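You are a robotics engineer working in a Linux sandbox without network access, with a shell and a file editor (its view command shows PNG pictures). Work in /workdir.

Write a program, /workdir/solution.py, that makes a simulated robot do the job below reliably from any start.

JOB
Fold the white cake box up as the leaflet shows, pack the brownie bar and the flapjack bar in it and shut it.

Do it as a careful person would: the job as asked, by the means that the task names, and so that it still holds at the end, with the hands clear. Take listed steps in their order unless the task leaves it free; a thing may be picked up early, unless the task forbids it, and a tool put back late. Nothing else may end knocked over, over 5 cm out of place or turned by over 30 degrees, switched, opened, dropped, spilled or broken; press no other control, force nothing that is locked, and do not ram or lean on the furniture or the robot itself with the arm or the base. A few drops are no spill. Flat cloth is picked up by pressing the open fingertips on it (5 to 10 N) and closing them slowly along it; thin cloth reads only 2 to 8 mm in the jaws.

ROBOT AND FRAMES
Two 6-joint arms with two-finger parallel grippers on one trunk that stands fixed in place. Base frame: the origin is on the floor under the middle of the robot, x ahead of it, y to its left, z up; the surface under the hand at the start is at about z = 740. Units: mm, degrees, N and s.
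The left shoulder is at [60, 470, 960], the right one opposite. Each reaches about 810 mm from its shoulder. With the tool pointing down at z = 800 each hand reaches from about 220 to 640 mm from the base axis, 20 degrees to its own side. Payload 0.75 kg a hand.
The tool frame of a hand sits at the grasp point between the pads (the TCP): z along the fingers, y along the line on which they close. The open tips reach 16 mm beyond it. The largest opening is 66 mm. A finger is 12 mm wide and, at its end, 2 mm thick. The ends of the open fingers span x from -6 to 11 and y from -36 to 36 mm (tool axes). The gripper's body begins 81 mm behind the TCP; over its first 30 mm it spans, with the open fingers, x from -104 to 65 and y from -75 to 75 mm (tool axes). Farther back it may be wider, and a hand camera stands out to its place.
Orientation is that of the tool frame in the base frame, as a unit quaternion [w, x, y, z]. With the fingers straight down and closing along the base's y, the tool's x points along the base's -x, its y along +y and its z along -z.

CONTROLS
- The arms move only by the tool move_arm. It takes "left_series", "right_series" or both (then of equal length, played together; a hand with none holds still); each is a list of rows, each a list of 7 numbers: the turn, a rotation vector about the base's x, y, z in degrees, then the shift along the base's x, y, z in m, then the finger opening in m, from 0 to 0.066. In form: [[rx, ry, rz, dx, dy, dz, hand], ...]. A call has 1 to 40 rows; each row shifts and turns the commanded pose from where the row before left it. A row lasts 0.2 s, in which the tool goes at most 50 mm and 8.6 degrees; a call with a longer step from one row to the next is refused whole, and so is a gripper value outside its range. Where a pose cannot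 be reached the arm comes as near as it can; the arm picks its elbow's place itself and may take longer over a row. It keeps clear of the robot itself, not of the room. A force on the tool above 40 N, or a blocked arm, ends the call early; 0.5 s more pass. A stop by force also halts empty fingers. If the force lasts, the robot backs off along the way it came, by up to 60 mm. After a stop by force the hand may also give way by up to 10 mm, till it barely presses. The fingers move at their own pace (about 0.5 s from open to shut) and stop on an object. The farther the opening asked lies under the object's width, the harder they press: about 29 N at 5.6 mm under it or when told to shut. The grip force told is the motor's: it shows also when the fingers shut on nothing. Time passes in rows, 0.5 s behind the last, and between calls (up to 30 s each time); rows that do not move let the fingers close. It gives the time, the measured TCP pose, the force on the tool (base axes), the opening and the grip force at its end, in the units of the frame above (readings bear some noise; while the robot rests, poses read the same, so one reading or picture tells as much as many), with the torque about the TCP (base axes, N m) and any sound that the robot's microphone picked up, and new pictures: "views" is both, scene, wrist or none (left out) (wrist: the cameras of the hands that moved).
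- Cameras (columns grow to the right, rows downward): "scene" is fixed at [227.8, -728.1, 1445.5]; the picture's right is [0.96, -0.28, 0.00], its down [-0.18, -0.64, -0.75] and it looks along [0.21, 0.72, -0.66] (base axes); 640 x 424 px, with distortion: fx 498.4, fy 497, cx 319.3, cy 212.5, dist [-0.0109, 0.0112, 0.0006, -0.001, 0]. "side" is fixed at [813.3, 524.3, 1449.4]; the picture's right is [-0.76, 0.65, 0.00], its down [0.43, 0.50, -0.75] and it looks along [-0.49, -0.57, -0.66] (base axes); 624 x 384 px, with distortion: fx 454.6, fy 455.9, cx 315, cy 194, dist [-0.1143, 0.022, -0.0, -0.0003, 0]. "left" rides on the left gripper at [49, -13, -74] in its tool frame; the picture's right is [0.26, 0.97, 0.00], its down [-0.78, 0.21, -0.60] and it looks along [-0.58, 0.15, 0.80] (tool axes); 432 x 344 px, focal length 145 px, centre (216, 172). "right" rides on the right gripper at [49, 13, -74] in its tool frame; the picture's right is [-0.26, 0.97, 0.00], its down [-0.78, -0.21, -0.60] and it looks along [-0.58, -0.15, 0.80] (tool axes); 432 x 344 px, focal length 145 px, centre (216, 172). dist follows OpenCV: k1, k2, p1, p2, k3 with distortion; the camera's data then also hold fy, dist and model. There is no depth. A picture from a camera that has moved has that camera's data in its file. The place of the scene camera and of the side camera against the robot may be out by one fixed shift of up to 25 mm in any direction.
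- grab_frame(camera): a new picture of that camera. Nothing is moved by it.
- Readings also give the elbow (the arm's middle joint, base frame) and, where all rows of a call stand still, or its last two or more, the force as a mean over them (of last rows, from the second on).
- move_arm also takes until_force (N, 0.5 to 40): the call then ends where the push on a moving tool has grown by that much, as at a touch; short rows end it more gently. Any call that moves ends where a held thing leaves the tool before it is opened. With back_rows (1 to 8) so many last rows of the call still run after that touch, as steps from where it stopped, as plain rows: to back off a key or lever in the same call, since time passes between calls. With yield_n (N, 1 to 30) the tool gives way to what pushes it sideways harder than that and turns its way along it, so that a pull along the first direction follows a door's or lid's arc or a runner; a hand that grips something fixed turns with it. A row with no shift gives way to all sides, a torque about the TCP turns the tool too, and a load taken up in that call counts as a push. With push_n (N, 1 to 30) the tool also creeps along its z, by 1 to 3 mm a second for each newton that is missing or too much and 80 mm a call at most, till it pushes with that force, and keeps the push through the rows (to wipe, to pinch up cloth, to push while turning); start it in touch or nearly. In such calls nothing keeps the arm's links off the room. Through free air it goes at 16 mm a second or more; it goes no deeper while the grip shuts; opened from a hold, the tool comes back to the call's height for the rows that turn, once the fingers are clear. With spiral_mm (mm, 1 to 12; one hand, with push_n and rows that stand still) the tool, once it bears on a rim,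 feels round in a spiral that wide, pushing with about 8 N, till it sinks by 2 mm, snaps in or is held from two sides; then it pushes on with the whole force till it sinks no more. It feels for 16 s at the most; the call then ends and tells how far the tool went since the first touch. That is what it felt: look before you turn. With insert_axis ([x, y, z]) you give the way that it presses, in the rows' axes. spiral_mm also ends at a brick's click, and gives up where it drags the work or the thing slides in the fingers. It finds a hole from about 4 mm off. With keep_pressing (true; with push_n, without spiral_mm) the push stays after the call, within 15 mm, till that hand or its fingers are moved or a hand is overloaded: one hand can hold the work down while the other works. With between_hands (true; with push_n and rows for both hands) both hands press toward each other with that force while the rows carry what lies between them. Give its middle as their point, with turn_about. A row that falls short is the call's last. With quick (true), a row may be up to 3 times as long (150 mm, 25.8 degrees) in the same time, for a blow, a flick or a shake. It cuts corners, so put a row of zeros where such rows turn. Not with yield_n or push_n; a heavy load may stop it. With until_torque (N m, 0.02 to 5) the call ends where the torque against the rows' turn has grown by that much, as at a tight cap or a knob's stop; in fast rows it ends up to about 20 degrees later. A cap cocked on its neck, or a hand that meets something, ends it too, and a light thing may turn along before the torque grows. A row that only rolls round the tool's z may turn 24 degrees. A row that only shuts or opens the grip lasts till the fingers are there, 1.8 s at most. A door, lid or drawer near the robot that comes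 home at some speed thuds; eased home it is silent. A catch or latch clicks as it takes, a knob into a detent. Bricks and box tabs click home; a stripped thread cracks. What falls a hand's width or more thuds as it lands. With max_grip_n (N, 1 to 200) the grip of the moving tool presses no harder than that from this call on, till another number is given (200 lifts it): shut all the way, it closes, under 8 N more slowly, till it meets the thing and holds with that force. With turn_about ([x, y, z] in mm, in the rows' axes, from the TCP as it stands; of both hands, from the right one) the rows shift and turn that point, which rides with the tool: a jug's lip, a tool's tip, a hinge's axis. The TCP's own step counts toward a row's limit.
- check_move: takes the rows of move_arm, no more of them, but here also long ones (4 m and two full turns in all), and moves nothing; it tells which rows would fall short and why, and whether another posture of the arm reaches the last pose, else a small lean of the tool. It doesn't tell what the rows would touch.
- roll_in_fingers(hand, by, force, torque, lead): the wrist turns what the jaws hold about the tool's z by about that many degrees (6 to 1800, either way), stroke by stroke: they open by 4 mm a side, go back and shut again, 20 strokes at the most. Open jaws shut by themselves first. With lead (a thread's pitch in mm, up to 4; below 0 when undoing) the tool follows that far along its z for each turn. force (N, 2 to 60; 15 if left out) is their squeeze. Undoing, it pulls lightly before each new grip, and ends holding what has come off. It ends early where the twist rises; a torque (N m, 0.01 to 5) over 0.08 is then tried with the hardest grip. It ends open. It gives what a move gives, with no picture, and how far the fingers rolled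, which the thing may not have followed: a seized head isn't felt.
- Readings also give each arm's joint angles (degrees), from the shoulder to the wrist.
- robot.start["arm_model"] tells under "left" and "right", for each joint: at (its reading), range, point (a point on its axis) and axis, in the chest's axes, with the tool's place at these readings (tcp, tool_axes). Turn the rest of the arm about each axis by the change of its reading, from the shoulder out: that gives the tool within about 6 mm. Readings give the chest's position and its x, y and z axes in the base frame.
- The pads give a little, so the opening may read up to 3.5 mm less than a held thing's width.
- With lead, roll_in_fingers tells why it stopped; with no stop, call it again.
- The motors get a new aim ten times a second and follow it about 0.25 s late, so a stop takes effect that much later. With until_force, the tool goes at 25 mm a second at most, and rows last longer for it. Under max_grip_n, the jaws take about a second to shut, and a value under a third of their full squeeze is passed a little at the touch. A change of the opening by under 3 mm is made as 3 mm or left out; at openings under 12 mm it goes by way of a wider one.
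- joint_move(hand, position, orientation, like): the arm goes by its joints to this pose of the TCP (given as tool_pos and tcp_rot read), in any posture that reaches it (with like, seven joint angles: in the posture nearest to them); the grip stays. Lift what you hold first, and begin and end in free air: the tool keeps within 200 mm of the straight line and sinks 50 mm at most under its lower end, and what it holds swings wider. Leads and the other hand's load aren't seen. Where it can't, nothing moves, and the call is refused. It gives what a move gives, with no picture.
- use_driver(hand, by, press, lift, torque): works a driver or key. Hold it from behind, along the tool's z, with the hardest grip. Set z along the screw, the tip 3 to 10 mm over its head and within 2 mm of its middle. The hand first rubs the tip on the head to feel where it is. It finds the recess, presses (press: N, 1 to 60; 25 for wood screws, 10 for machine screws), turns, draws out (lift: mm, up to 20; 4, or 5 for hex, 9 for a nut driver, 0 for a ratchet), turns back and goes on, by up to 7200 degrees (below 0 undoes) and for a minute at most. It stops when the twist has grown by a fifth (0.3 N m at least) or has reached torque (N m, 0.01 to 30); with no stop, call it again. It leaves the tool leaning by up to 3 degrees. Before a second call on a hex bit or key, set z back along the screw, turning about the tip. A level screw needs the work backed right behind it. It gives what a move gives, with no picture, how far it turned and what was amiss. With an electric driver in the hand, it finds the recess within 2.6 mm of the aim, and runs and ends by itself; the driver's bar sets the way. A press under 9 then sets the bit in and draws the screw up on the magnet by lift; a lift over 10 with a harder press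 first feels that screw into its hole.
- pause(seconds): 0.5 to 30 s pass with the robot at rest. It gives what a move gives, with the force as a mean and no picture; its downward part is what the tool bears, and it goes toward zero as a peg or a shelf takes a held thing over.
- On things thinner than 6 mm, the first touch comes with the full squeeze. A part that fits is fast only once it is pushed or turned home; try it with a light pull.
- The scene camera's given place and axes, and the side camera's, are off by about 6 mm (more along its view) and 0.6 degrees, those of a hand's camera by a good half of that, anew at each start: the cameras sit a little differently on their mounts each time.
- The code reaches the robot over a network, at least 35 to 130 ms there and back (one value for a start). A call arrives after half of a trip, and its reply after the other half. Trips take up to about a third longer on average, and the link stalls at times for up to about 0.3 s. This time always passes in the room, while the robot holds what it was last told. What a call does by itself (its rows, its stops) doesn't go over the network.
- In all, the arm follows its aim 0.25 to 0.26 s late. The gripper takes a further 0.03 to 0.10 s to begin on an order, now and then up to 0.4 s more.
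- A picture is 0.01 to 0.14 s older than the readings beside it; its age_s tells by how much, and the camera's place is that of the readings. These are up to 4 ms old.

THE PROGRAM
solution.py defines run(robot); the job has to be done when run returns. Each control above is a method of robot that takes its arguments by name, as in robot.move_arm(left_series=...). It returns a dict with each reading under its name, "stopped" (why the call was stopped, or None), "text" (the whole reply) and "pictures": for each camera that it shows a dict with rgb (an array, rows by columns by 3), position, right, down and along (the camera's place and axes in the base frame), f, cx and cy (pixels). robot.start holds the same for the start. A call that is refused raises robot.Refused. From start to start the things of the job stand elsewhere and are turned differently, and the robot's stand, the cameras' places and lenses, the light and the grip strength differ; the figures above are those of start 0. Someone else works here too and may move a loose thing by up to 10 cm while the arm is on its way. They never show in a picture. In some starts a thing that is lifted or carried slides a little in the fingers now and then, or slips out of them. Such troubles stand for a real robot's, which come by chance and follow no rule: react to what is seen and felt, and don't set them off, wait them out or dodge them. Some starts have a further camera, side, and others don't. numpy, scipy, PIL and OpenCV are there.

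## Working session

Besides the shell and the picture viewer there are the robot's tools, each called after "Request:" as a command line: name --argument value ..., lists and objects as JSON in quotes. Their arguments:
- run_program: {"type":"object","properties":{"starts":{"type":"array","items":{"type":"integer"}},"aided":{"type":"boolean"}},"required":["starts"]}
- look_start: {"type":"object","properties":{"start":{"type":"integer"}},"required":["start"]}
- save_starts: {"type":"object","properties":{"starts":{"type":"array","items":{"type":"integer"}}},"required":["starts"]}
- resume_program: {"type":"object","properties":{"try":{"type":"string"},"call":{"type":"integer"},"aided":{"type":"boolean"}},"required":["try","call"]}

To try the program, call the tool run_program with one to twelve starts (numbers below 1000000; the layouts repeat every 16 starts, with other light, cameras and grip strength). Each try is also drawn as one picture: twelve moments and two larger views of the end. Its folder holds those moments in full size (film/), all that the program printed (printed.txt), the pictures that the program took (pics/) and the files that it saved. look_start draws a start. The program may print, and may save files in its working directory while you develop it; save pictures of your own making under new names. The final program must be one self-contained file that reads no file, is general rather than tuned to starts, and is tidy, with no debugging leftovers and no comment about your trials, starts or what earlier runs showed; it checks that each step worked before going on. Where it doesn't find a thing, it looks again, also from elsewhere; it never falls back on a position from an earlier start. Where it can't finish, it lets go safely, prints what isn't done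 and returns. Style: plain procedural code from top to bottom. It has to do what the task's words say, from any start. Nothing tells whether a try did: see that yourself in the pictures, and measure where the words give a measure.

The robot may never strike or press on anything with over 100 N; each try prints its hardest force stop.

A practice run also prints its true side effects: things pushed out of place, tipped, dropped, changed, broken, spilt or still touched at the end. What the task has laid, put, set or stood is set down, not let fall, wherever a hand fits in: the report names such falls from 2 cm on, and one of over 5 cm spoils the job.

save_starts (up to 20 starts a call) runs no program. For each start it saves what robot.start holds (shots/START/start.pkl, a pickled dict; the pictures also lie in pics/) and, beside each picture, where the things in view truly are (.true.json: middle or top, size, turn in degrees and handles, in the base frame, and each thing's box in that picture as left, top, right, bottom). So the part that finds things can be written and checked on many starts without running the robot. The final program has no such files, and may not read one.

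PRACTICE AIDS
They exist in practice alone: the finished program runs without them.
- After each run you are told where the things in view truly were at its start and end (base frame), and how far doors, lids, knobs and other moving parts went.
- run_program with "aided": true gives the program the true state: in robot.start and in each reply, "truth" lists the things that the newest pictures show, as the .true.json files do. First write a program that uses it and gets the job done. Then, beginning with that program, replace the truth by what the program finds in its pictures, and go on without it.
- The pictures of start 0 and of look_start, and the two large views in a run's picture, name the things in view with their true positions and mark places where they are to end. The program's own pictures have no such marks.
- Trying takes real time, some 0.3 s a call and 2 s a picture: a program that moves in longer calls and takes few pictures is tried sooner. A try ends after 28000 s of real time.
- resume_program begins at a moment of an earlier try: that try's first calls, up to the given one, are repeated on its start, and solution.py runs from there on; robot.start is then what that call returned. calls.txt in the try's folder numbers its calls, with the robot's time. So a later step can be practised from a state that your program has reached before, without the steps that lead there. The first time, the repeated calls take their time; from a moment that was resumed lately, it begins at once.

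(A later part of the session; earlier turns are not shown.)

```bash
cd /workdir; cat b2.sh; wc -l src/*.py dev2.py; cat src/1core.py
```

```text
#!/bin/bash
# b2.sh [exp]: build the final program, or the program with the harness and an experiment
cd /workdir; cat src/*.py > solution.py
if [ -n "$1" ]; then n=$(wc -l < solution.py); { echo "HARNESS = $n"; cat dev2.py; echo "$1"; } >> solution.py; fi
python3 -m py_compile solution.py; python3 -m pyflakes solution.py 2>/dev/null | head
  315 src/1core.py
  350 src/2vis.py
  280 src/3bars.py
  398 src/4fold.py
   58 src/5run.py
   95 dev2.py
 1496 total
"""Fold the white cake box, pack the brownie bar and the flapjack bar in it, and shut it."""

import itertools

import numpy as np
import cv2
from scipy.ndimage import map_coordinates
from scipy.optimize import least_squares
from scipy.spatial.transform import Rotation

# ---------------------------------------------------------------- geometry

HANDS = ("left", "right")
TABLE = 740.0
TIP = np.array([3.5, 0.0, 16.0])            # middle of the shut fingers' edge, tool frame
JOINTS = [0, 1, 3, 4, 5, 6]                 # the readings list a fixed joint too
STIFFNESS = np.array([200.0, 260, 230, 70, 150, 70])    # N m per radian at each joint
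state = {}


class Failed(Exception):
    """A step could not be carried through."""


def unit(v):
    v = np.asarray(v, float)
    return v / np.linalg.norm(v)


def turn(rotvec):
    return cv2.Rodrigues(np.asarray(rotvec, float))[0]


def rotvec(R):
    return Rotation.from_matrix(R).as_rotvec()


def frame(z, y):
    """Tool axes with the fingers along z, closing as nearly along y as can be."""
    z = unit(z)
    y = unit(y - z * np.dot(y, z))
    return np.column_stack([np.cross(y, z), y, z])


def read_pose(reply, hand):
    w, x, y, z = reply[hand + "_tcp_rot"]
    return np.array(reply[hand + "_tool_pos"], float), Rotation.from_quat([x, y, z, w]).as_matrix()


# ---------------------------------------------------------------- arm model

def forward(arm, q):
    """TCP, tool axes, joint points and joint axes at the joint angles q."""
    R, t, points, axes = np.eye(3), np.zeros(3), np.empty((6, 3)), np.empty((6, 3))
    for i in range(6):
        points[i], axes[i] = R @ arm["point"][i] + t, R @ arm["axis"][i]
        R = R @ turn(arm["axis"][i] * (q[i] - arm["at"][i]))
        t = points[i] - R @ arm["point"][i]
    return R @ arm["tcp"] + t, R @ arm["axes"], points, axes


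def inverse(arm, p, R, q):
    """Joint angles near q for a pose, and the distance that is left."""
    q = q.copy()
    for _ in range(40):
        p0, R0, points, axes = forward(arm, q)
        error = np.concatenate([p - p0, 200 * cv2.Rodrigues(R @ R0.T)[0].ravel()])
        if np.abs(error).max() < 0.01:
            break
        J = np.vstack([np.cross(axes, p0 - points).T, 200 * axes.T])
        step = np.linalg.solve(J.T @ J + np.eye(6), J.T @ error)
        q = np.clip(q + step * min(1, 0.4 / (np.abs(step).max() + 1e-12)), *arm["range"].T)
    return q, np.linalg.norm(error)


def gravity(arm, q):
    """Rough torque of the arm's own weight at each joint, N m."""
    p, R, points, axes = forward(arm, q)
    masses = ((1, 0.8, 0.3 * points[1] + 0.7 * points[2]), (2, 0.32, (points[2] + points[3]) / 2),
              (3, 0.41, 0.3 * points[3] + 0.7 * points[4]), (4, 0.12, (points[4] + points[5]) / 2),
              (5, 0.6, p + R @ [-20, 0, -105]))
    torque = np.zeros(6)
    for last, mass, at in masses:
        lever = at - points[:last + 1]
        torque[:last + 1] += 0.00981 * mass * (axes[:last + 1, 1] * lever[:, 0] - axes[:last + 1, 0] * lever[:, 1])
    return torque


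def true_pose(arm, q, cal=None):
    """Where the TCP really is at the joint readings q.  cal: joint zeros, tilt and shift of the foot, camera mount."""
    cal = arm["cal"] if cal is None else cal
    p, R = forward(arm, q + np.radians(cal[:6]))[:2]
    tilt, foot = turn(np.radians(cal[6:9])), arm["point"][1]
    return foot + tilt @ (p - foot) + cal[9:12], tilt @ R


def joints_for(arm, p, R, q):
    """Joint readings at which the TCP really has this pose."""
    cal = arm["cal"]
    tilt, foot, zero = turn(np.radians(cal[6:9])), arm["point"][1], np.radians(cal[:6])
    q, left = inverse(arm, foot + tilt.T @ (p - foot - cal[9:12]), tilt.T @ R, q + zero)
    return q - zero, left


def take_readings(reply):
    state["clicks"] += str(reply.get("heard")).count("click")
    for hand in HANDS:
        arm = state[hand]
        if hand + "_tool_pos" in reply:
            q = np.radians(np.array(reply[hand + "_joint angles"])[JOINTS])
            p, R = read_pose(reply, hand)
            for _ in range(2):
                p0, R0, points, axes = forward(arm, q)
                J = np.vstack([np.cross(axes, p0 - points).T, 80 * axes.T])
                q = q + np.linalg.solve(J.T @ J + 1500 * np.eye(6), J.T @ np.r_[p - p0, 80 * rotvec(R @ R0.T)])
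            arm["q"], arm["width"] = q, reply[hand + "_width"]
    return reply


def set_up(robot):
    state.clear()
    state.update(robot=robot, folds={}, clicks=0, attempt=0, firmness=1.0)
    start = robot.start
    chest = np.array([0, 0, round(start["chest position"][2])])
    for hand in HANDS:
        model = start["arm_model"][hand]
        state[hand] = {
            "at": np.radians(np.array(model["at"])[JOINTS]),
            "range": np.radians(np.array(model["range"])[JOINTS]),
            "point": np.array(model["point"])[JOINTS] + chest,
            "axis": np.array([unit(a) for a in np.array(model["axis"])[JOINTS]]),
            "tcp": np.array(model["tcp"]) + chest,
            "axes": Rotation.from_matrix(np.array(model["tool_axes"]).T).as_matrix(),
            "cal": np.zeros(18),
            "lead": np.zeros((2, 6)),
            "push": np.zeros(3),
            "astray": False,
            "opening": float(start[hand + "_width"])}
    take_readings(start)
    for hand in HANDS:
        arm = state[hand]
        arm["aim"] = arm["q"] + dead_band(arm, arm["q"]).mean(0)
        arm["goal"] = true_pose(arm, arm["q"])


# ---------------------------------------------------------------- motion

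def dead_band(arm, q):
    """How far the command has to lead each joint to move it down (row 0) and up (row 1)."""
    torque = gravity(arm, q)
    sag = -torque * [0, 0.21, 0.12, 0.5, 0.1, 0]
    friction = np.array([0.18, 0.45 + 0.1 * abs(torque[1]), 0.55, 0.2, 0.27, 0.25])
    return np.radians([sag - friction, sag + friction]) + arm["lead"]


def interpolate(hand, way, step, degrees):
    """Short steps from the hand's last goal through waypoints (position, axes, opening[, force of the fingertips])."""
    arm = state[hand]
    (p0, R0), w0, f0, poses = arm["goal"], arm["opening"], arm["push"], []
    for p, R, w, *force in way:
        p, R, w = p0 if p is None else np.asarray(p, float), R0 if R is None else R, w0 if w is None else w
        f = np.asarray(force[0], float) if force else np.zeros(3)
        rv = rotvec(R @ R0.T)
        a, b = p0 + R0 @ TIP, p + R @ TIP
        n = int(max(np.linalg.norm(b - a) / step, np.degrees(np.linalg.norm(rv)) / degrees, np.linalg.norm(f - f0) / 8)) + 1
        for t in np.arange(1, n + 1) / n:
            Rt = turn(rv * t) @ R0
            poses.append((a + t * (b - a) - Rt @ TIP, Rt, w, f0 + t * (f - f0)))
        p0, R0, w0, f0 = p, R, w, f
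    return poses


def force_lead(arm, q, force):
    """How far the command has to lead each joint for the fingertips to push with this force."""
    p, R, points, axes = forward(arm, q)
    return np.cross(axes, p + R @ TIP - points) @ force * state["firmness"] / 1000 / STIFFNESS


def rows_for(hand, poses):
    """move_arm rows that lead the joints through the poses, with their friction fed forward."""
    arm = state[hand]
    q, at, aim, rows = arm["q"], arm["q"].copy(), arm["aim"].copy(), []
    p0, R0 = forward(arm, aim)[:2]
    way, push = np.zeros(6), arm["push"]
    for p, R, w, force in poses:
        q, left = joints_for(arm, p, R, q)
        if left > 3:
            raise Failed("the %s hand can't reach %s" % (hand, np.round(p)))
        band = dead_band(arm, q) + force_lead(arm, q, force)
        moved = np.abs(q - at) > np.radians([0.04, 0.05, 0.08, 0.15, 0.1, 0.2])
        urged = np.where(moved, q - at, force_lead(arm, q, force - push))
        driven = np.abs(urged) > 0.0006
        way = np.where(driven, np.sign(urged), way)
        at, push = np.where(moved, q, at), force
        aim = np.where(driven, q + np.where(way > 0, band[1], band[0]), np.clip(aim, at + band[0], at + band[1]))
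        p1, R1 = forward(arm, aim)[:2]
        rv = np.degrees(rotvec(R1 @ R0.T))
        n = int(max(np.linalg.norm(p1 - p0) / 48, np.linalg.norm(rv) / 8.4)) + 1
        rows += [[*(rv / n).tolist(), *((p1 - p0) / n / 1000).tolist(), min(66.0, max(0.0, float(w))) / 1000]] * n
        p0, R0 = p1, R1
    return rows, {"aim": aim, "wanted": q, "way": way, "goal": poses[-1][:2], "opening": poses[-1][2],
                  "push": poses[-1][3]}


def send(series, **options):
    """Play rows.  A stop leaves both arms' commands where the arms are; what follows it presses less firmly."""
    reply = take_readings(state["robot"].move_arm(**{hand + "_series": rows for hand, rows in series.items()}, **options))
    if reply["stopped"]:
        for arm in (state[hand] for hand in HANDS):
            arm.update(aim=arm["q"].copy(), goal=true_pose(arm, arm["q"]), push=np.zeros(3), astray=True,
                       lead=arm["lead"] - arm["lead"].mean(0))
        state["firmness"] = max(0.5, state["firmness"] - 0.15)
        raise Failed(reply["stopped"])
    return reply


def move(left=None, right=None, step=25.0, degrees=6.0, free=True, views=None, **options):
    """Move the hands through their waypoints; in free air the friction estimate learns from the result."""
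    series, plans = {}, {}
    for hand, way in (("left", left), ("right", right)):
        if way is not None:
            way = [way] if isinstance(way, tuple) else way
            series[hand], plans[hand] = rows_for(hand, interpolate(hand, way, step, degrees))
    count = max(len(rows) for rows in series.values()) + 1
    for rows in series.values():
        rows += [[0.0] * 6 + [rows[-1][6]]] * (count - len(rows))
    for first in range(0, count, 40):
        if views and first + 40 >= count:
            options["views"] = views
        reply = send({hand: rows[first:first + 40] for hand, rows in series.items()}, **options)
    for hand, plan in plans.items():
        arm = state[hand]
        arm.update(plan)
        if free and arm["astray"]:
            arm["aim"], arm["astray"] = arm["aim"] + arm["q"] - plan["wanted"], False
        elif free:
            miss = np.clip(plan["wanted"] - arm["q"], -0.03, 0.03)
            arm["lead"] += miss * np.where(plan["way"] == [[-1], [1]], 0.8, 0.4) * (plan["way"] != 0)
    return reply


def bear(hand, force):
    """Let the fingertips, where they now touch, push with this force; returns the force read, friction included."""
    arm = state[hand]
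    lead = force_lead(arm, arm["q"], force)
    band = dead_band(arm, arm["q"])
    aim = arm["q"] + lead + band.mean(0) + np.clip(lead / 0.003, -1, 1) * (band[1] - band[0]) / 2
    (p0, R0), (p1, R1) = forward(arm, arm["aim"])[:2], forward(arm, aim)[:2]
    row = [*(np.degrees(rotvec(R1 @ R0.T)) / 4).tolist(), *((p1 - p0) / 4000).tolist(), float(arm["opening"]) / 1000]
    reply = send({hand: [row] * 4})
    arm["aim"], arm["goal"], arm["push"] = aim, true_pose(arm, arm["q"]), np.asarray(force, float)
    return np.linalg.norm(reply[hand + "_wrist_force"])


def grip(hand, opening, force=200):
    """Set the opening and the limit of the squeeze; returns the width reached."""
    state[hand]["opening"] = opening
    return send({hand: [[0.0] * 6 + [opening / 1000]] * 2}, max_grip_n=force)[hand + "_width"]


def dwell(seconds=7.0):
    """Wait; a crease that is kept bent meanwhile sets."""
    take_readings(state["robot"].pause(seconds=seconds))


def tip_of(hand):
    p, R = true_pose(state[hand], state[hand]["q"])
    return p + R @ TIP


def miss_of(hand):
    p, R = state[hand]["goal"]
    return tip_of(hand) - (p + R @ TIP)


def settle(*hands, within=1.2, tries=4):
    """Repeat the last goal till the fingertips are on it."""
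    for _ in range(tries):
        off = [hand for hand in hands if np.linalg.norm(miss_of(hand)) > within]
        if not off:
            break
        move(**{hand: (None, None, None) for hand in off})


def posture(hand, pose):
    """Joint angles for a pose with the wrist bent the usual way, or None if it is out of reach."""
    arm = state[hand]
    for roll in (0.0, 2.0, -2.0):
        q, left = joints_for(arm, *pose[:2], np.array([0.9, 0.4, 1.3, 0.0, 1.0, roll]))
        if left < 0.5 and q[4] > 0.15 and q[2] > 0.3 and abs(q[3]) < 2.4 and abs(q[5]) < 2.95:
            return q
    return None


def swing(hand, pose, start=None):
    """Waypoints that take the arm to a pose by its joints."""
    arm = state[hand]
    q0 = joints_for(arm, *(start or arm["goal"])[:2], arm["q"])[0]
    q1 = posture(hand, pose)
    if q1 is None:
        raise Failed("the %s hand can't reach %s" % (hand, np.round(pose[0])))
    count = int(np.abs(q1 - q0).max() / 0.1) + 1
    return [(*true_pose(arm, q0 + (q1 - q0) * (i + 1) / count), pose[2]) for i in range(count)]


def raised(pose, height):
    """The pose with its fingertips at least this high over the table."""
    p, R = pose[:2]
    return p + [0, 0, max(0.0, TABLE + height - (p + R @ TIP)[2])], R, pose[2] if len(pose) > 2 else None


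def travel(hand, pose, height=110.0, **options):
    """Go up to a safe height, across, and down to the pose."""
    up = raised(state[hand]["goal"], height)
    return move(**{hand: [up] + swing(hand, raised(pose, height), up) + [pose]}, step=35, degrees=8, **options)
```

```bash
cd /workdir; cat src/2vis.py
```

```text
# ---------------------------------------------------------------- the blank

# Box frame: origin under the middle of the floor, Y toward the front wall, X across, Z up.
CARD = 3.0
BASE = (0.0, 0.0, 0.0)                      # the pose (x, y, yaw) whose frame is the base's, lifted to the table
BAR = np.array([46.0, 100.0, 18.0])
BAR_OUTLINE = np.array([(-23, -50, 0), (23, -50, 0), (23, 50, 0), (-23, 50, 0)], float)
BAR_END = np.array([(-23, 19), (23, 19), (23, 50), (-23, 50)], float)


def panels():
    """Each panel of the flat blank: its parent, the direction away from its hinge, and its corners from the hinge round."""
    def whole(*half):
        return list(half) + [(-x, y) for x, y in half[::-1]]

    table = {"floor": (None, (0, 0), whole((81.5, -86.7), (81.5, 86.7))),
             "front": ("floor", (0, 1), whole((83.3, 86.7), (83.3, 139.7))),
             "top": ("front", (0, 1), whole((83.3, 139.7), (83.3, 146.3))),
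             "inner": ("top", (0, 1), whole((79.2, 146.3), (76.1, 198.8), (62, 198.8), (62, 201.7), (28, 201.7), (28, 198.8))),
             "back": ("floor", (0, -1), whole((81.8, -86.7), (81.8, -139.7))),
             "lid": ("back", (0, -1), whole((77.1, -139.7), (77.1, -303))),
             "flap": ("lid", (0, -1), whole((72.7, -303), (60.7, -347.9)))}
    ear = np.array([(83, 83.2), (83, 143.6), (123, 143.6), (133.1, 123.5), (133.1, 83.2)])
    wing = np.array([(77.1, -145.5), (91.7, -150.7), (106.6, -166.6), (122.4, -195.2), (122.4, -278.9), (77.1, -296.6)])
    for side in (-1, 1):
        table["side", side] = "floor", (side, 0), np.array([(81.5, -84), (135, -84), (135, 84), (81.5, 84)]) * [side, 1]
        table["wing", side] = "lid", (side, 0), wing * [side, 1]
        for end in (-1, 1):
            table["ear", side, end] = ("side", side), (0, end), ear * [side, end]
    return {name: (parent, np.array([*outward, 0.0]), np.c_[corners, np.full(len(corners), CARD / 2)])
            for name, (parent, outward, corners) in table.items()}


def border(corners, spacing=6.0):
    """Points round a panel, with the border's direction at each."""
    points, along = [], []
    for a, b in zip(corners, np.roll(corners, -1, 0)):
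        length = np.linalg.norm(b - a)
        if length > 10:
            for t in np.linspace(2.5 / length, 1 - 2.5 / length, max(2, int(length / spacing))):
                points.append(a + t * (b - a))
                along.append((b - a) / length)
    return np.array(points), np.array(along)


PANELS = panels()
BORDERS = {name: border(corners) for name, (_, _, corners) in PANELS.items()}


def place_of(pose):
    """Origin and axes of something that lies on the table at (x, y, yaw in degrees)."""
    return np.array([pose[0], pose[1], TABLE]), turn([0, 0, np.radians(pose[2])])


def to_base(pose, points):
    origin, axes = place_of(pose)
    return origin + np.asarray(points, float) @ axes.T


def from_base(pose, points):
    origin, axes = place_of(pose)
    return (points - origin) @ axes


def folded(pose, folds):
    """Origin and axes that take each panel from the flat blank to its place, with the creases at these angles."""
    places = {"floor": place_of(pose)}
    for name, (parent, outward, corners) in PANELS.items():
        if parent:
            origin, axes = places[parent]
            bent = axes @ turn(np.array([outward[1], -outward[0], 0]) * np.radians(folds.get(name, 0)))
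            places[name] = origin + (axes - bent) @ corners[0], bent
    return places


# ---------------------------------------------------------------- cameras

def views_in(reply):
    """The pictures of a reply, each with its camera's data and its pixels sorted by colour."""
    views = []
    for name, picture in (reply.get("pictures") or {}).items():
        view = {key: picture[key] for key in ("f", "fy", "cx", "cy", "dist") if key in picture}
        place = np.array(picture["position"], float)
        axes = Rotation.from_matrix(np.column_stack([picture["right"], picture["down"], picture["along"]])).as_matrix()
        if name in HANDS:
            arm = state[name]
            p, R = forward(arm, arm["q"])[:2]
            place, axes = arm.setdefault("mount", (R.T @ (place - p), R.T @ axes))
            view["q"] = arm["q"].copy()
        else:
            state.setdefault(name, {"cal": np.zeros(6)})
        rgb = np.asarray(picture["rgb"], np.float32)
        soft = cv2.GaussianBlur(rgb, (0, 0), 1.2)
        light = soft.mean(2)
        bright = light > np.percentile(light, 92)
        tint = np.log((soft[..., 1] + 4) / (soft[..., 0] + 4))
        tint -= np.percentile(tint[bright], 30)
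        blue = np.log((soft[..., 2] + 4) / (soft[..., 1] + 4))
        blue -= np.median(blue[bright & (np.abs(tint) < 0.05)])
        view.update(name=name, place=place, axes=axes, rgb=rgb, red=cv2.GaussianBlur(rgb[..., 0], (0, 0), 0.6),
                    table=(tint > 0.14) & (light > 25),
                    card=(np.abs(tint) < 0.08) & (light > 0.55 * np.percentile(light, 95)),
                    pale=(np.abs(tint) < 0.08) & (light > 0.36 * np.percentile(light, 95)),
                    brownie=(tint < -0.15) & (blue > -0.3) & (light > 20), flapjack=(tint < -0.06) & (blue < -0.4))
        views.append(view)
    return views


def camera_pose(view, cal=None):
    cal = state[view["name"]]["cal"] if cal is None else cal
    p, R = true_pose(state[view["name"]], view["q"], cal) if "q" in view else (np.zeros(3), np.eye(3))
    return p + R @ (view["place"] + cal[-6:-3]), R @ turn(np.radians(cal[-3:])) @ view["axes"]


def project(view, points, pose=None):
    """Pixel (column, row) of each point; far outside the picture for points behind the camera."""
    place, axes = pose or camera_pose(view)
    local = (points - place) @ axes
    x, y = (local[..., :2] / np.maximum(local[..., 2:], 1e-3)).T
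    if "dist" in view:
        k1, k2, p1, p2, k3 = view["dist"]
        r = np.minimum(x * x + y * y, 1.5)
        gain = 1 + k1 * r + k2 * r ** 2 + k3 * r ** 3
        x, y = x * gain + 2 * p1 * x * y + p2 * (r + 2 * x * x), y * gain + p1 * (r + 2 * y * y) + 2 * p2 * x * y
    return np.array([view["f"] * x + view["cx"], view.get("fy", view["f"]) * y + view["cy"]]).T - 0.5


def sample(image, pixels, order=1):
    pixels = pixels.clip(-9, 3000)
    return map_coordinates(image, [pixels[..., 1], pixels[..., 0]], output=np.float32, order=order, cval=0)


def table_grid(middle, reach, cell):
    """Points on the table round (x, y), rows along x and columns along y."""
    x, y = np.meshgrid(*(np.arange(m - r, m + r, cell) for m, r in zip(middle, reach)), indexing="ij")
    return np.dstack([x, y, np.full(x.shape, TABLE)])


def best_match(seen, grid, shapes, margin, yaws):
    """Score and pose (x, y, yaw) at which `seen` is highest inside the shapes and lowest round them."""
    cell = grid[1, 0, 0] - grid[0, 0, 0]
    reach = int((np.linalg.norm(np.vstack(shapes), axis=1).max() + margin) / cell) + 1
    seen = np.pad(seen.astype(np.float32), reach)
    disc = cv2.getStructuringElement(cv2.MORPH_ELLIPSE, (2 * int(margin / cell) + 1,) * 2)
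    best = (-np.inf, None)
    for yaw in yaws:
        inside = np.zeros((2 * reach + 1, 2 * reach + 1), np.uint8)
        for shape in shapes:
            corners = shape @ place_of((0, 0, yaw))[1][:2, :2].T / cell + reach
            cv2.fillPoly(inside, [np.round(corners[:, ::-1] * 16).astype(np.int32)], 1, shift=4)
        around = cv2.dilate(inside, disc) - inside
        score = cv2.matchTemplate(seen, (inside / inside.sum() - around / around.sum()).astype(np.float32), cv2.TM_CCORR)
        spot = np.unravel_index(score.argmax(), score.shape)
        if score[spot] > best[0]:
            best = (score[spot], np.array([*grid[spot][:2], yaw]))
    return best


def search_bar(views, name, near=None, floor=0.0):
    """Score (1 at best) and pose of a bar's two coloured ends; its length lies along the pose's Y."""
    def match(grid, yaws):
        seen, count = 0.0, 0.0
        for view in views:
            low, high = (project(view, grid + [0, 0, floor + height]) for height in (1, BAR[2] - 1))
            colour = np.minimum(sample(view[name], low), sample(view[name], high))
            other = np.maximum(*(sample(view["table"] | view["card"], pixels) for pixels in (low, high)))
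            weight = view["f"] / np.linalg.norm(grid - camera_pose(view)[0], axis=2)
            seen, count = seen + colour * weight, count + np.maximum(colour, other) * weight
        return best_match(seen / (count + 0.05), grid, [BAR_END, -BAR_END], 10, yaws)

    rough = match(table_grid(*((near[:2], (150, 150)) if near is not None else ((450, 0), (330, 560))), 4.0), range(0, 180, 10))[1]
    return match(table_grid(rough[:2], (75, 75), 1.0), rough[2] + np.arange(-10, 10.1, 1.0))


# ---------------------------------------------------------------- finding and measuring the box

def search_blank(views):
    """Score and rough pose of the flat blank: where its outline has card inside and table outside."""
    grid = table_grid((450, -100), (410, 700), 5.0)
    seen = sum(sample(view["card"] * 1.0 - view["table"], project(view, grid), 0) for view in views)
    return best_match(np.clip(seen, -1.5, 1.5), grid, [corners[:, :2] for _, _, corners in PANELS.values()], 25, range(-80, 81, 4))


def silhouette(view, places, camera):
    """The pixels that the box covers."""
    mask = np.zeros(view["red"].shape, np.uint8)
    for name, (origin, axes) in places.items():
        corners = PANELS[name][2]
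        ring = np.linspace(corners, np.roll(corners, -1, 0), 8, axis=1).reshape(-1, 3) @ axes.T + origin
        pixels = project(view, ring, camera).clip(-4000, 4000)
        cv2.fillPoly(mask, [np.round(pixels * 16).astype(np.int32)], 1, shift=4)
    return cv2.morphologyEx(mask, cv2.MORPH_CLOSE, np.ones((3, 3), np.uint8))


def find_edges(view, places, reach):
    """The points of the panels' outline that show as card against table within `reach` pixels, and where they show."""
    camera, edges = camera_pose(view), []
    covered = silhouette(view, places, camera)
    steps = np.arange(-reach - 4, reach + 4.01, 0.5)
    for name in PANELS:
        (origin, axes), (flat, along) = places[name], BORDERS[name]
        flat = flat + [0, 0, np.sign((camera[0] - origin) @ axes[:, 2] - CARD / 2)]
        pixels = project(view, origin + flat @ axes.T, camera)
        normal = (project(view, origin + (flat + along) @ axes.T, camera) - pixels)[:, ::-1] * [-1, 1]
        normal /= np.linalg.norm(normal, axis=1)[:, None] + 1e-9
        normal *= (sample(covered, pixels - 3.5 * normal, 0) - sample(covered, pixels + 3.5 * normal, 0))[:, None]
        line = pixels[:, None] + steps[None, :, None] * normal[:, None]
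        red = sample(view["red"], line)
        drop = (red[:, 7:-9] - red[:, 9:-7]) * sample(view["table"], line[:, 16:], 0) * sample(view["card"], line[:, :-16], 0)
        k = drop.argmax(1).clip(1, drop.shape[1] - 2)
        a, b, c = (drop[np.arange(len(k)), k + i] for i in (-1, 0, 1))
        found = (b > 8) & (a > 0) & (c > 0) & (b >= a) & (b >= c)
        offset = steps[k + 8] + 0.5 * np.clip(0.5 * (a - c) / np.minimum(a - 2 * b + c, -1e-6), -1, 1)
        edges.append((name, flat[found], (pixels + offset[:, None] * normal)[found], normal[found]))
    return edges


def edge_errors(view, edges, places, cal):
    points = np.vstack([places[name][0] + flat @ places[name][1].T for name, flat, _, _ in edges])
    seen, normal = (np.vstack([edge[i] for edge in edges]) for i in (2, 3))
    return ((project(view, points, camera_pose(view, cal)) - seen) * normal).sum(1)


ARM_DOUBT = np.array([0.5, 0.5, 0.5, 2.5, 2.5, 2.5, 0.4, 0.4, 0.4, 5, 5, 3, 4, 4, 4, 0.7, 0.7, 0.7])
CAMERA_DOUBT = np.array([15, 15, 15, 0.7, 0.7, 0.7])


def fit_box(views, reaches, creases=(), calibrate=False):
    """Fit the box's pose and the angles of some creases, and if asked the errors of arms and cameras, to the pictures.

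    Returns how many edge points of each picture agree with the fit."""
    def places_at(x):
        return folded(x[:3], {**state["folds"], **dict(zip(creases, x[3:]))})

    cameras = sorted({view["name"] for view in views}) if calibrate else []
    shape = 3 + len(creases)
    sizes = np.cumsum([shape] + [len(state[camera]["cal"]) for camera in cameras])
    slots = {camera: np.arange(sizes[i], sizes[i + 1]) for i, camera in enumerate(cameras)}
    x = np.concatenate([state["box"], [state["folds"].get(name, 0) for name in creases]] + [state[camera]["cal"] for camera in cameras])
    prior = np.concatenate([x[:shape], np.zeros(len(x) - shape)])
    doubt = np.concatenate([[30, 30, 10], [3] * len(creases)] + [ARM_DOUBT if camera in HANDS else CAMERA_DOUBT for camera in cameras])
    for reach in reaches:
        scale = max(0.5, reach / 6)
        found = [find_edges(view, places_at(x), reach) for view in views]
        for _ in range(3):
            H, g, agreeing = np.diag(1.0 / doubt ** 2), (x - prior) / doubt ** 2, []
            trials = [places_at(y) for y in x[:shape] + 0.01 * np.eye(shape + 1, shape, -1)]
            for view, edges in zip(views, found):
                cal, slot = (x[slots[view["name"]]], slots[view["name"]]) if calibrate else (None, np.arange(0))
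                errors = np.array([edge_errors(view, edges, places, cal) for places in trials]
                                  + [edge_errors(view, edges, trials[0], cal + step) for step in 0.01 * np.eye(len(slot))])
                e, J, slot = errors[0], (errors[1:] - errors[0]).T / 0.01, np.r_[0:shape, slot]
                weight = 1 / (1 + (e / scale) ** 2) / max(1.0, scale) ** 2
                H[np.ix_(slot, slot)] += J.T @ (J * weight[:, None])
                g[slot] += J.T @ (e * weight)
                agreeing.append(int((np.abs(e) < 1.5).sum()))
            x = x - np.linalg.solve(H, g)
        state["box"] = x[:3]
        state["folds"].update(zip(creases, x[3:shape]))
        for camera in cameras:
            state[camera]["cal"] = x[slots[camera]]
    return np.array(agreeing)


def cover_of(views, poses):
    """For each pose of the box, as it is folded now, the shares of it that fall on card and on bare table."""
    points = []
    for name, (origin, axes) in folded(BASE, state["folds"]).items():
        rim = BORDERS[name][0][::3]
        inward = PANELS[name][2].mean(0) - rim
        points.append(origin + (rim + 6 * inward / np.linalg.norm(inward, axis=1)[:, None]) @ axes.T)
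    points = np.vstack(points)
    placed = np.array([points @ place_of(pose)[1].T + [*pose[:2], 0] for pose in poses])
    pixels = [project(view, placed) for view in views]
    return [np.mean([sample(view[kind], spots, 0).mean(1) for view, spots in zip(views, pixels)], 0) for kind in ("pale", "table")]


def search_box(views):
    """The pose, within a good hand's width of the last, at which the box covers the most card and the least table."""
    pose = state["box"]
    for steps in ((20, 20, 6), (4, 4, 1.2)):
        poses = pose + np.array(list(itertools.product(range(-7, 8), repeat=3))) * steps
        card, table = cover_of(views, poses)
        pose = poses[np.argmax(card - 5 * table)]
    return pose


def read_creases(views, creases):
    """Set a chain of creases to the angles at which their panels cover the most card and the least bare table."""
    moving = {creases[0]}
    for panel, (parent, _, _) in PANELS.items():
        if parent in moving:
            moving.add(panel)
    options = list(itertools.product(*(range(0, 121, 30 if name in ("top", "inner") else 6) for name in creases)))
    trials = [folded(state["box"], {**state["folds"], **dict(zip(creases, angles))}) for angles in options]
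    scores = -3.0 * np.abs(np.array(options) - [state["folds"].get(name, 0) for name in creases]).sum(1)
    for view in views:
        camera = camera_pose(view)
        still = silhouette(view, {panel: trials[0][panel] for panel in PANELS if panel not in moving}, camera)
        evidence = (view["pale"] * over_table(view, camera) - view["table"] * 1.0) * (1 - cv2.dilate(still, np.ones((5, 5))))
        origin, axes = trials[0][creases[0]]
        pixel = np.linalg.norm(origin + axes @ PANELS[creases[0]][2].mean(0) - camera[0]) / view["f"]
        scores += [pixel ** 2 * (evidence * silhouette(view, {panel: places[panel] for panel in moving}, camera)).sum()
                   for places in trials]
    state["folds"].update(zip(creases, options[scores.argmax()]))


def read_ear(view, name):
    """The angle at which an ear's top edge lies along a thin brown line, as the card's cut edges show; 0 if none does."""
    rgb = cv2.GaussianBlur(view["rgb"], (0, 0), 0.7)
    rgb /= np.median(rgb[view["card"]], 0) if view["card"].any() else 255
    brown = cv2.morphologyEx(np.maximum(rgb[..., 0] - rgb[..., 2], 0), cv2.MORPH_TOPHAT, np.ones((9, 9)))
    near = np.exp(-(cv2.distanceTransform((brown < 0.06).astype(np.uint8), cv2.DIST_L2, 3) / 3) ** 2)
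    corners = PANELS[name][2]
    edge = np.vstack([np.linspace(corners[4], corners[3], 9)[2:], np.linspace(corners[3], corners[2], 5)[1:]])
    best = (0.45, 0)
    for angle in range(-45, 121, 5):
        origin, axes = folded(state["box"], {**state["folds"], name: angle})[name]
        for shift in itertools.product(range(-6, 7, 2), range(-6, 7, 2), [0]):
            best = max(best, (sample(near, project(view, origin + shift + edge @ axes.T)).mean(), angle))
    return best[1]


# ---------------------------------------------------------------- the table

TABLE_GRID = table_grid((450, -50), (400, 750), 5.0)


def map_table(views, covered):
    """Keep how far each point is from the nearest one that isn't bare table; the covered outlines count as bare."""
    votes = sum(sample(view["table"] * 1.0 - view["pale"], project(view, TABLE_GRID), 0) for view in views)
    bare = (votes > 0).astype(np.uint8)
    for outline in covered:
        corners = np.round((outline[:, :2] - TABLE_GRID[0, 0, :2])[:, ::-1] / 5).astype(np.int32)
        cv2.polylines(cv2.fillPoly(bare, [corners], 1), [corners], True, 1, 5)
    bare = cv2.morphologyEx(cv2.morphologyEx(bare, cv2.MORPH_CLOSE, np.ones((5, 5))), cv2.MORPH_OPEN, np.ones((5, 5)))
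    state["room"] = 5 * (cv2.distanceTransform(bare, cv2.DIST_L2, 5) - cv2.distanceTransform(1 - bare, cv2.DIST_L2, 5))


def room_at(points):
    """Distance from these points to the end of the bare table, below zero beyond it."""
    return sample(state["room"], (points[..., :2] - TABLE_GRID[0, 0, :2])[..., ::-1] / 5)


def over_table(view, camera):
    """The pixels that would show bare table if the box were gone."""
    rows, columns = np.indices(view["red"].shape)
    rays = np.dstack([columns - view["cx"], rows - view["cy"], np.full(rows.shape, view["f"])]) @ camera[1].T
    return 1.0 * (room_at(camera[0] + rays * (TABLE - camera[0][2]) / np.minimum(rays[..., 2:], -1e-3)) > 15)
```

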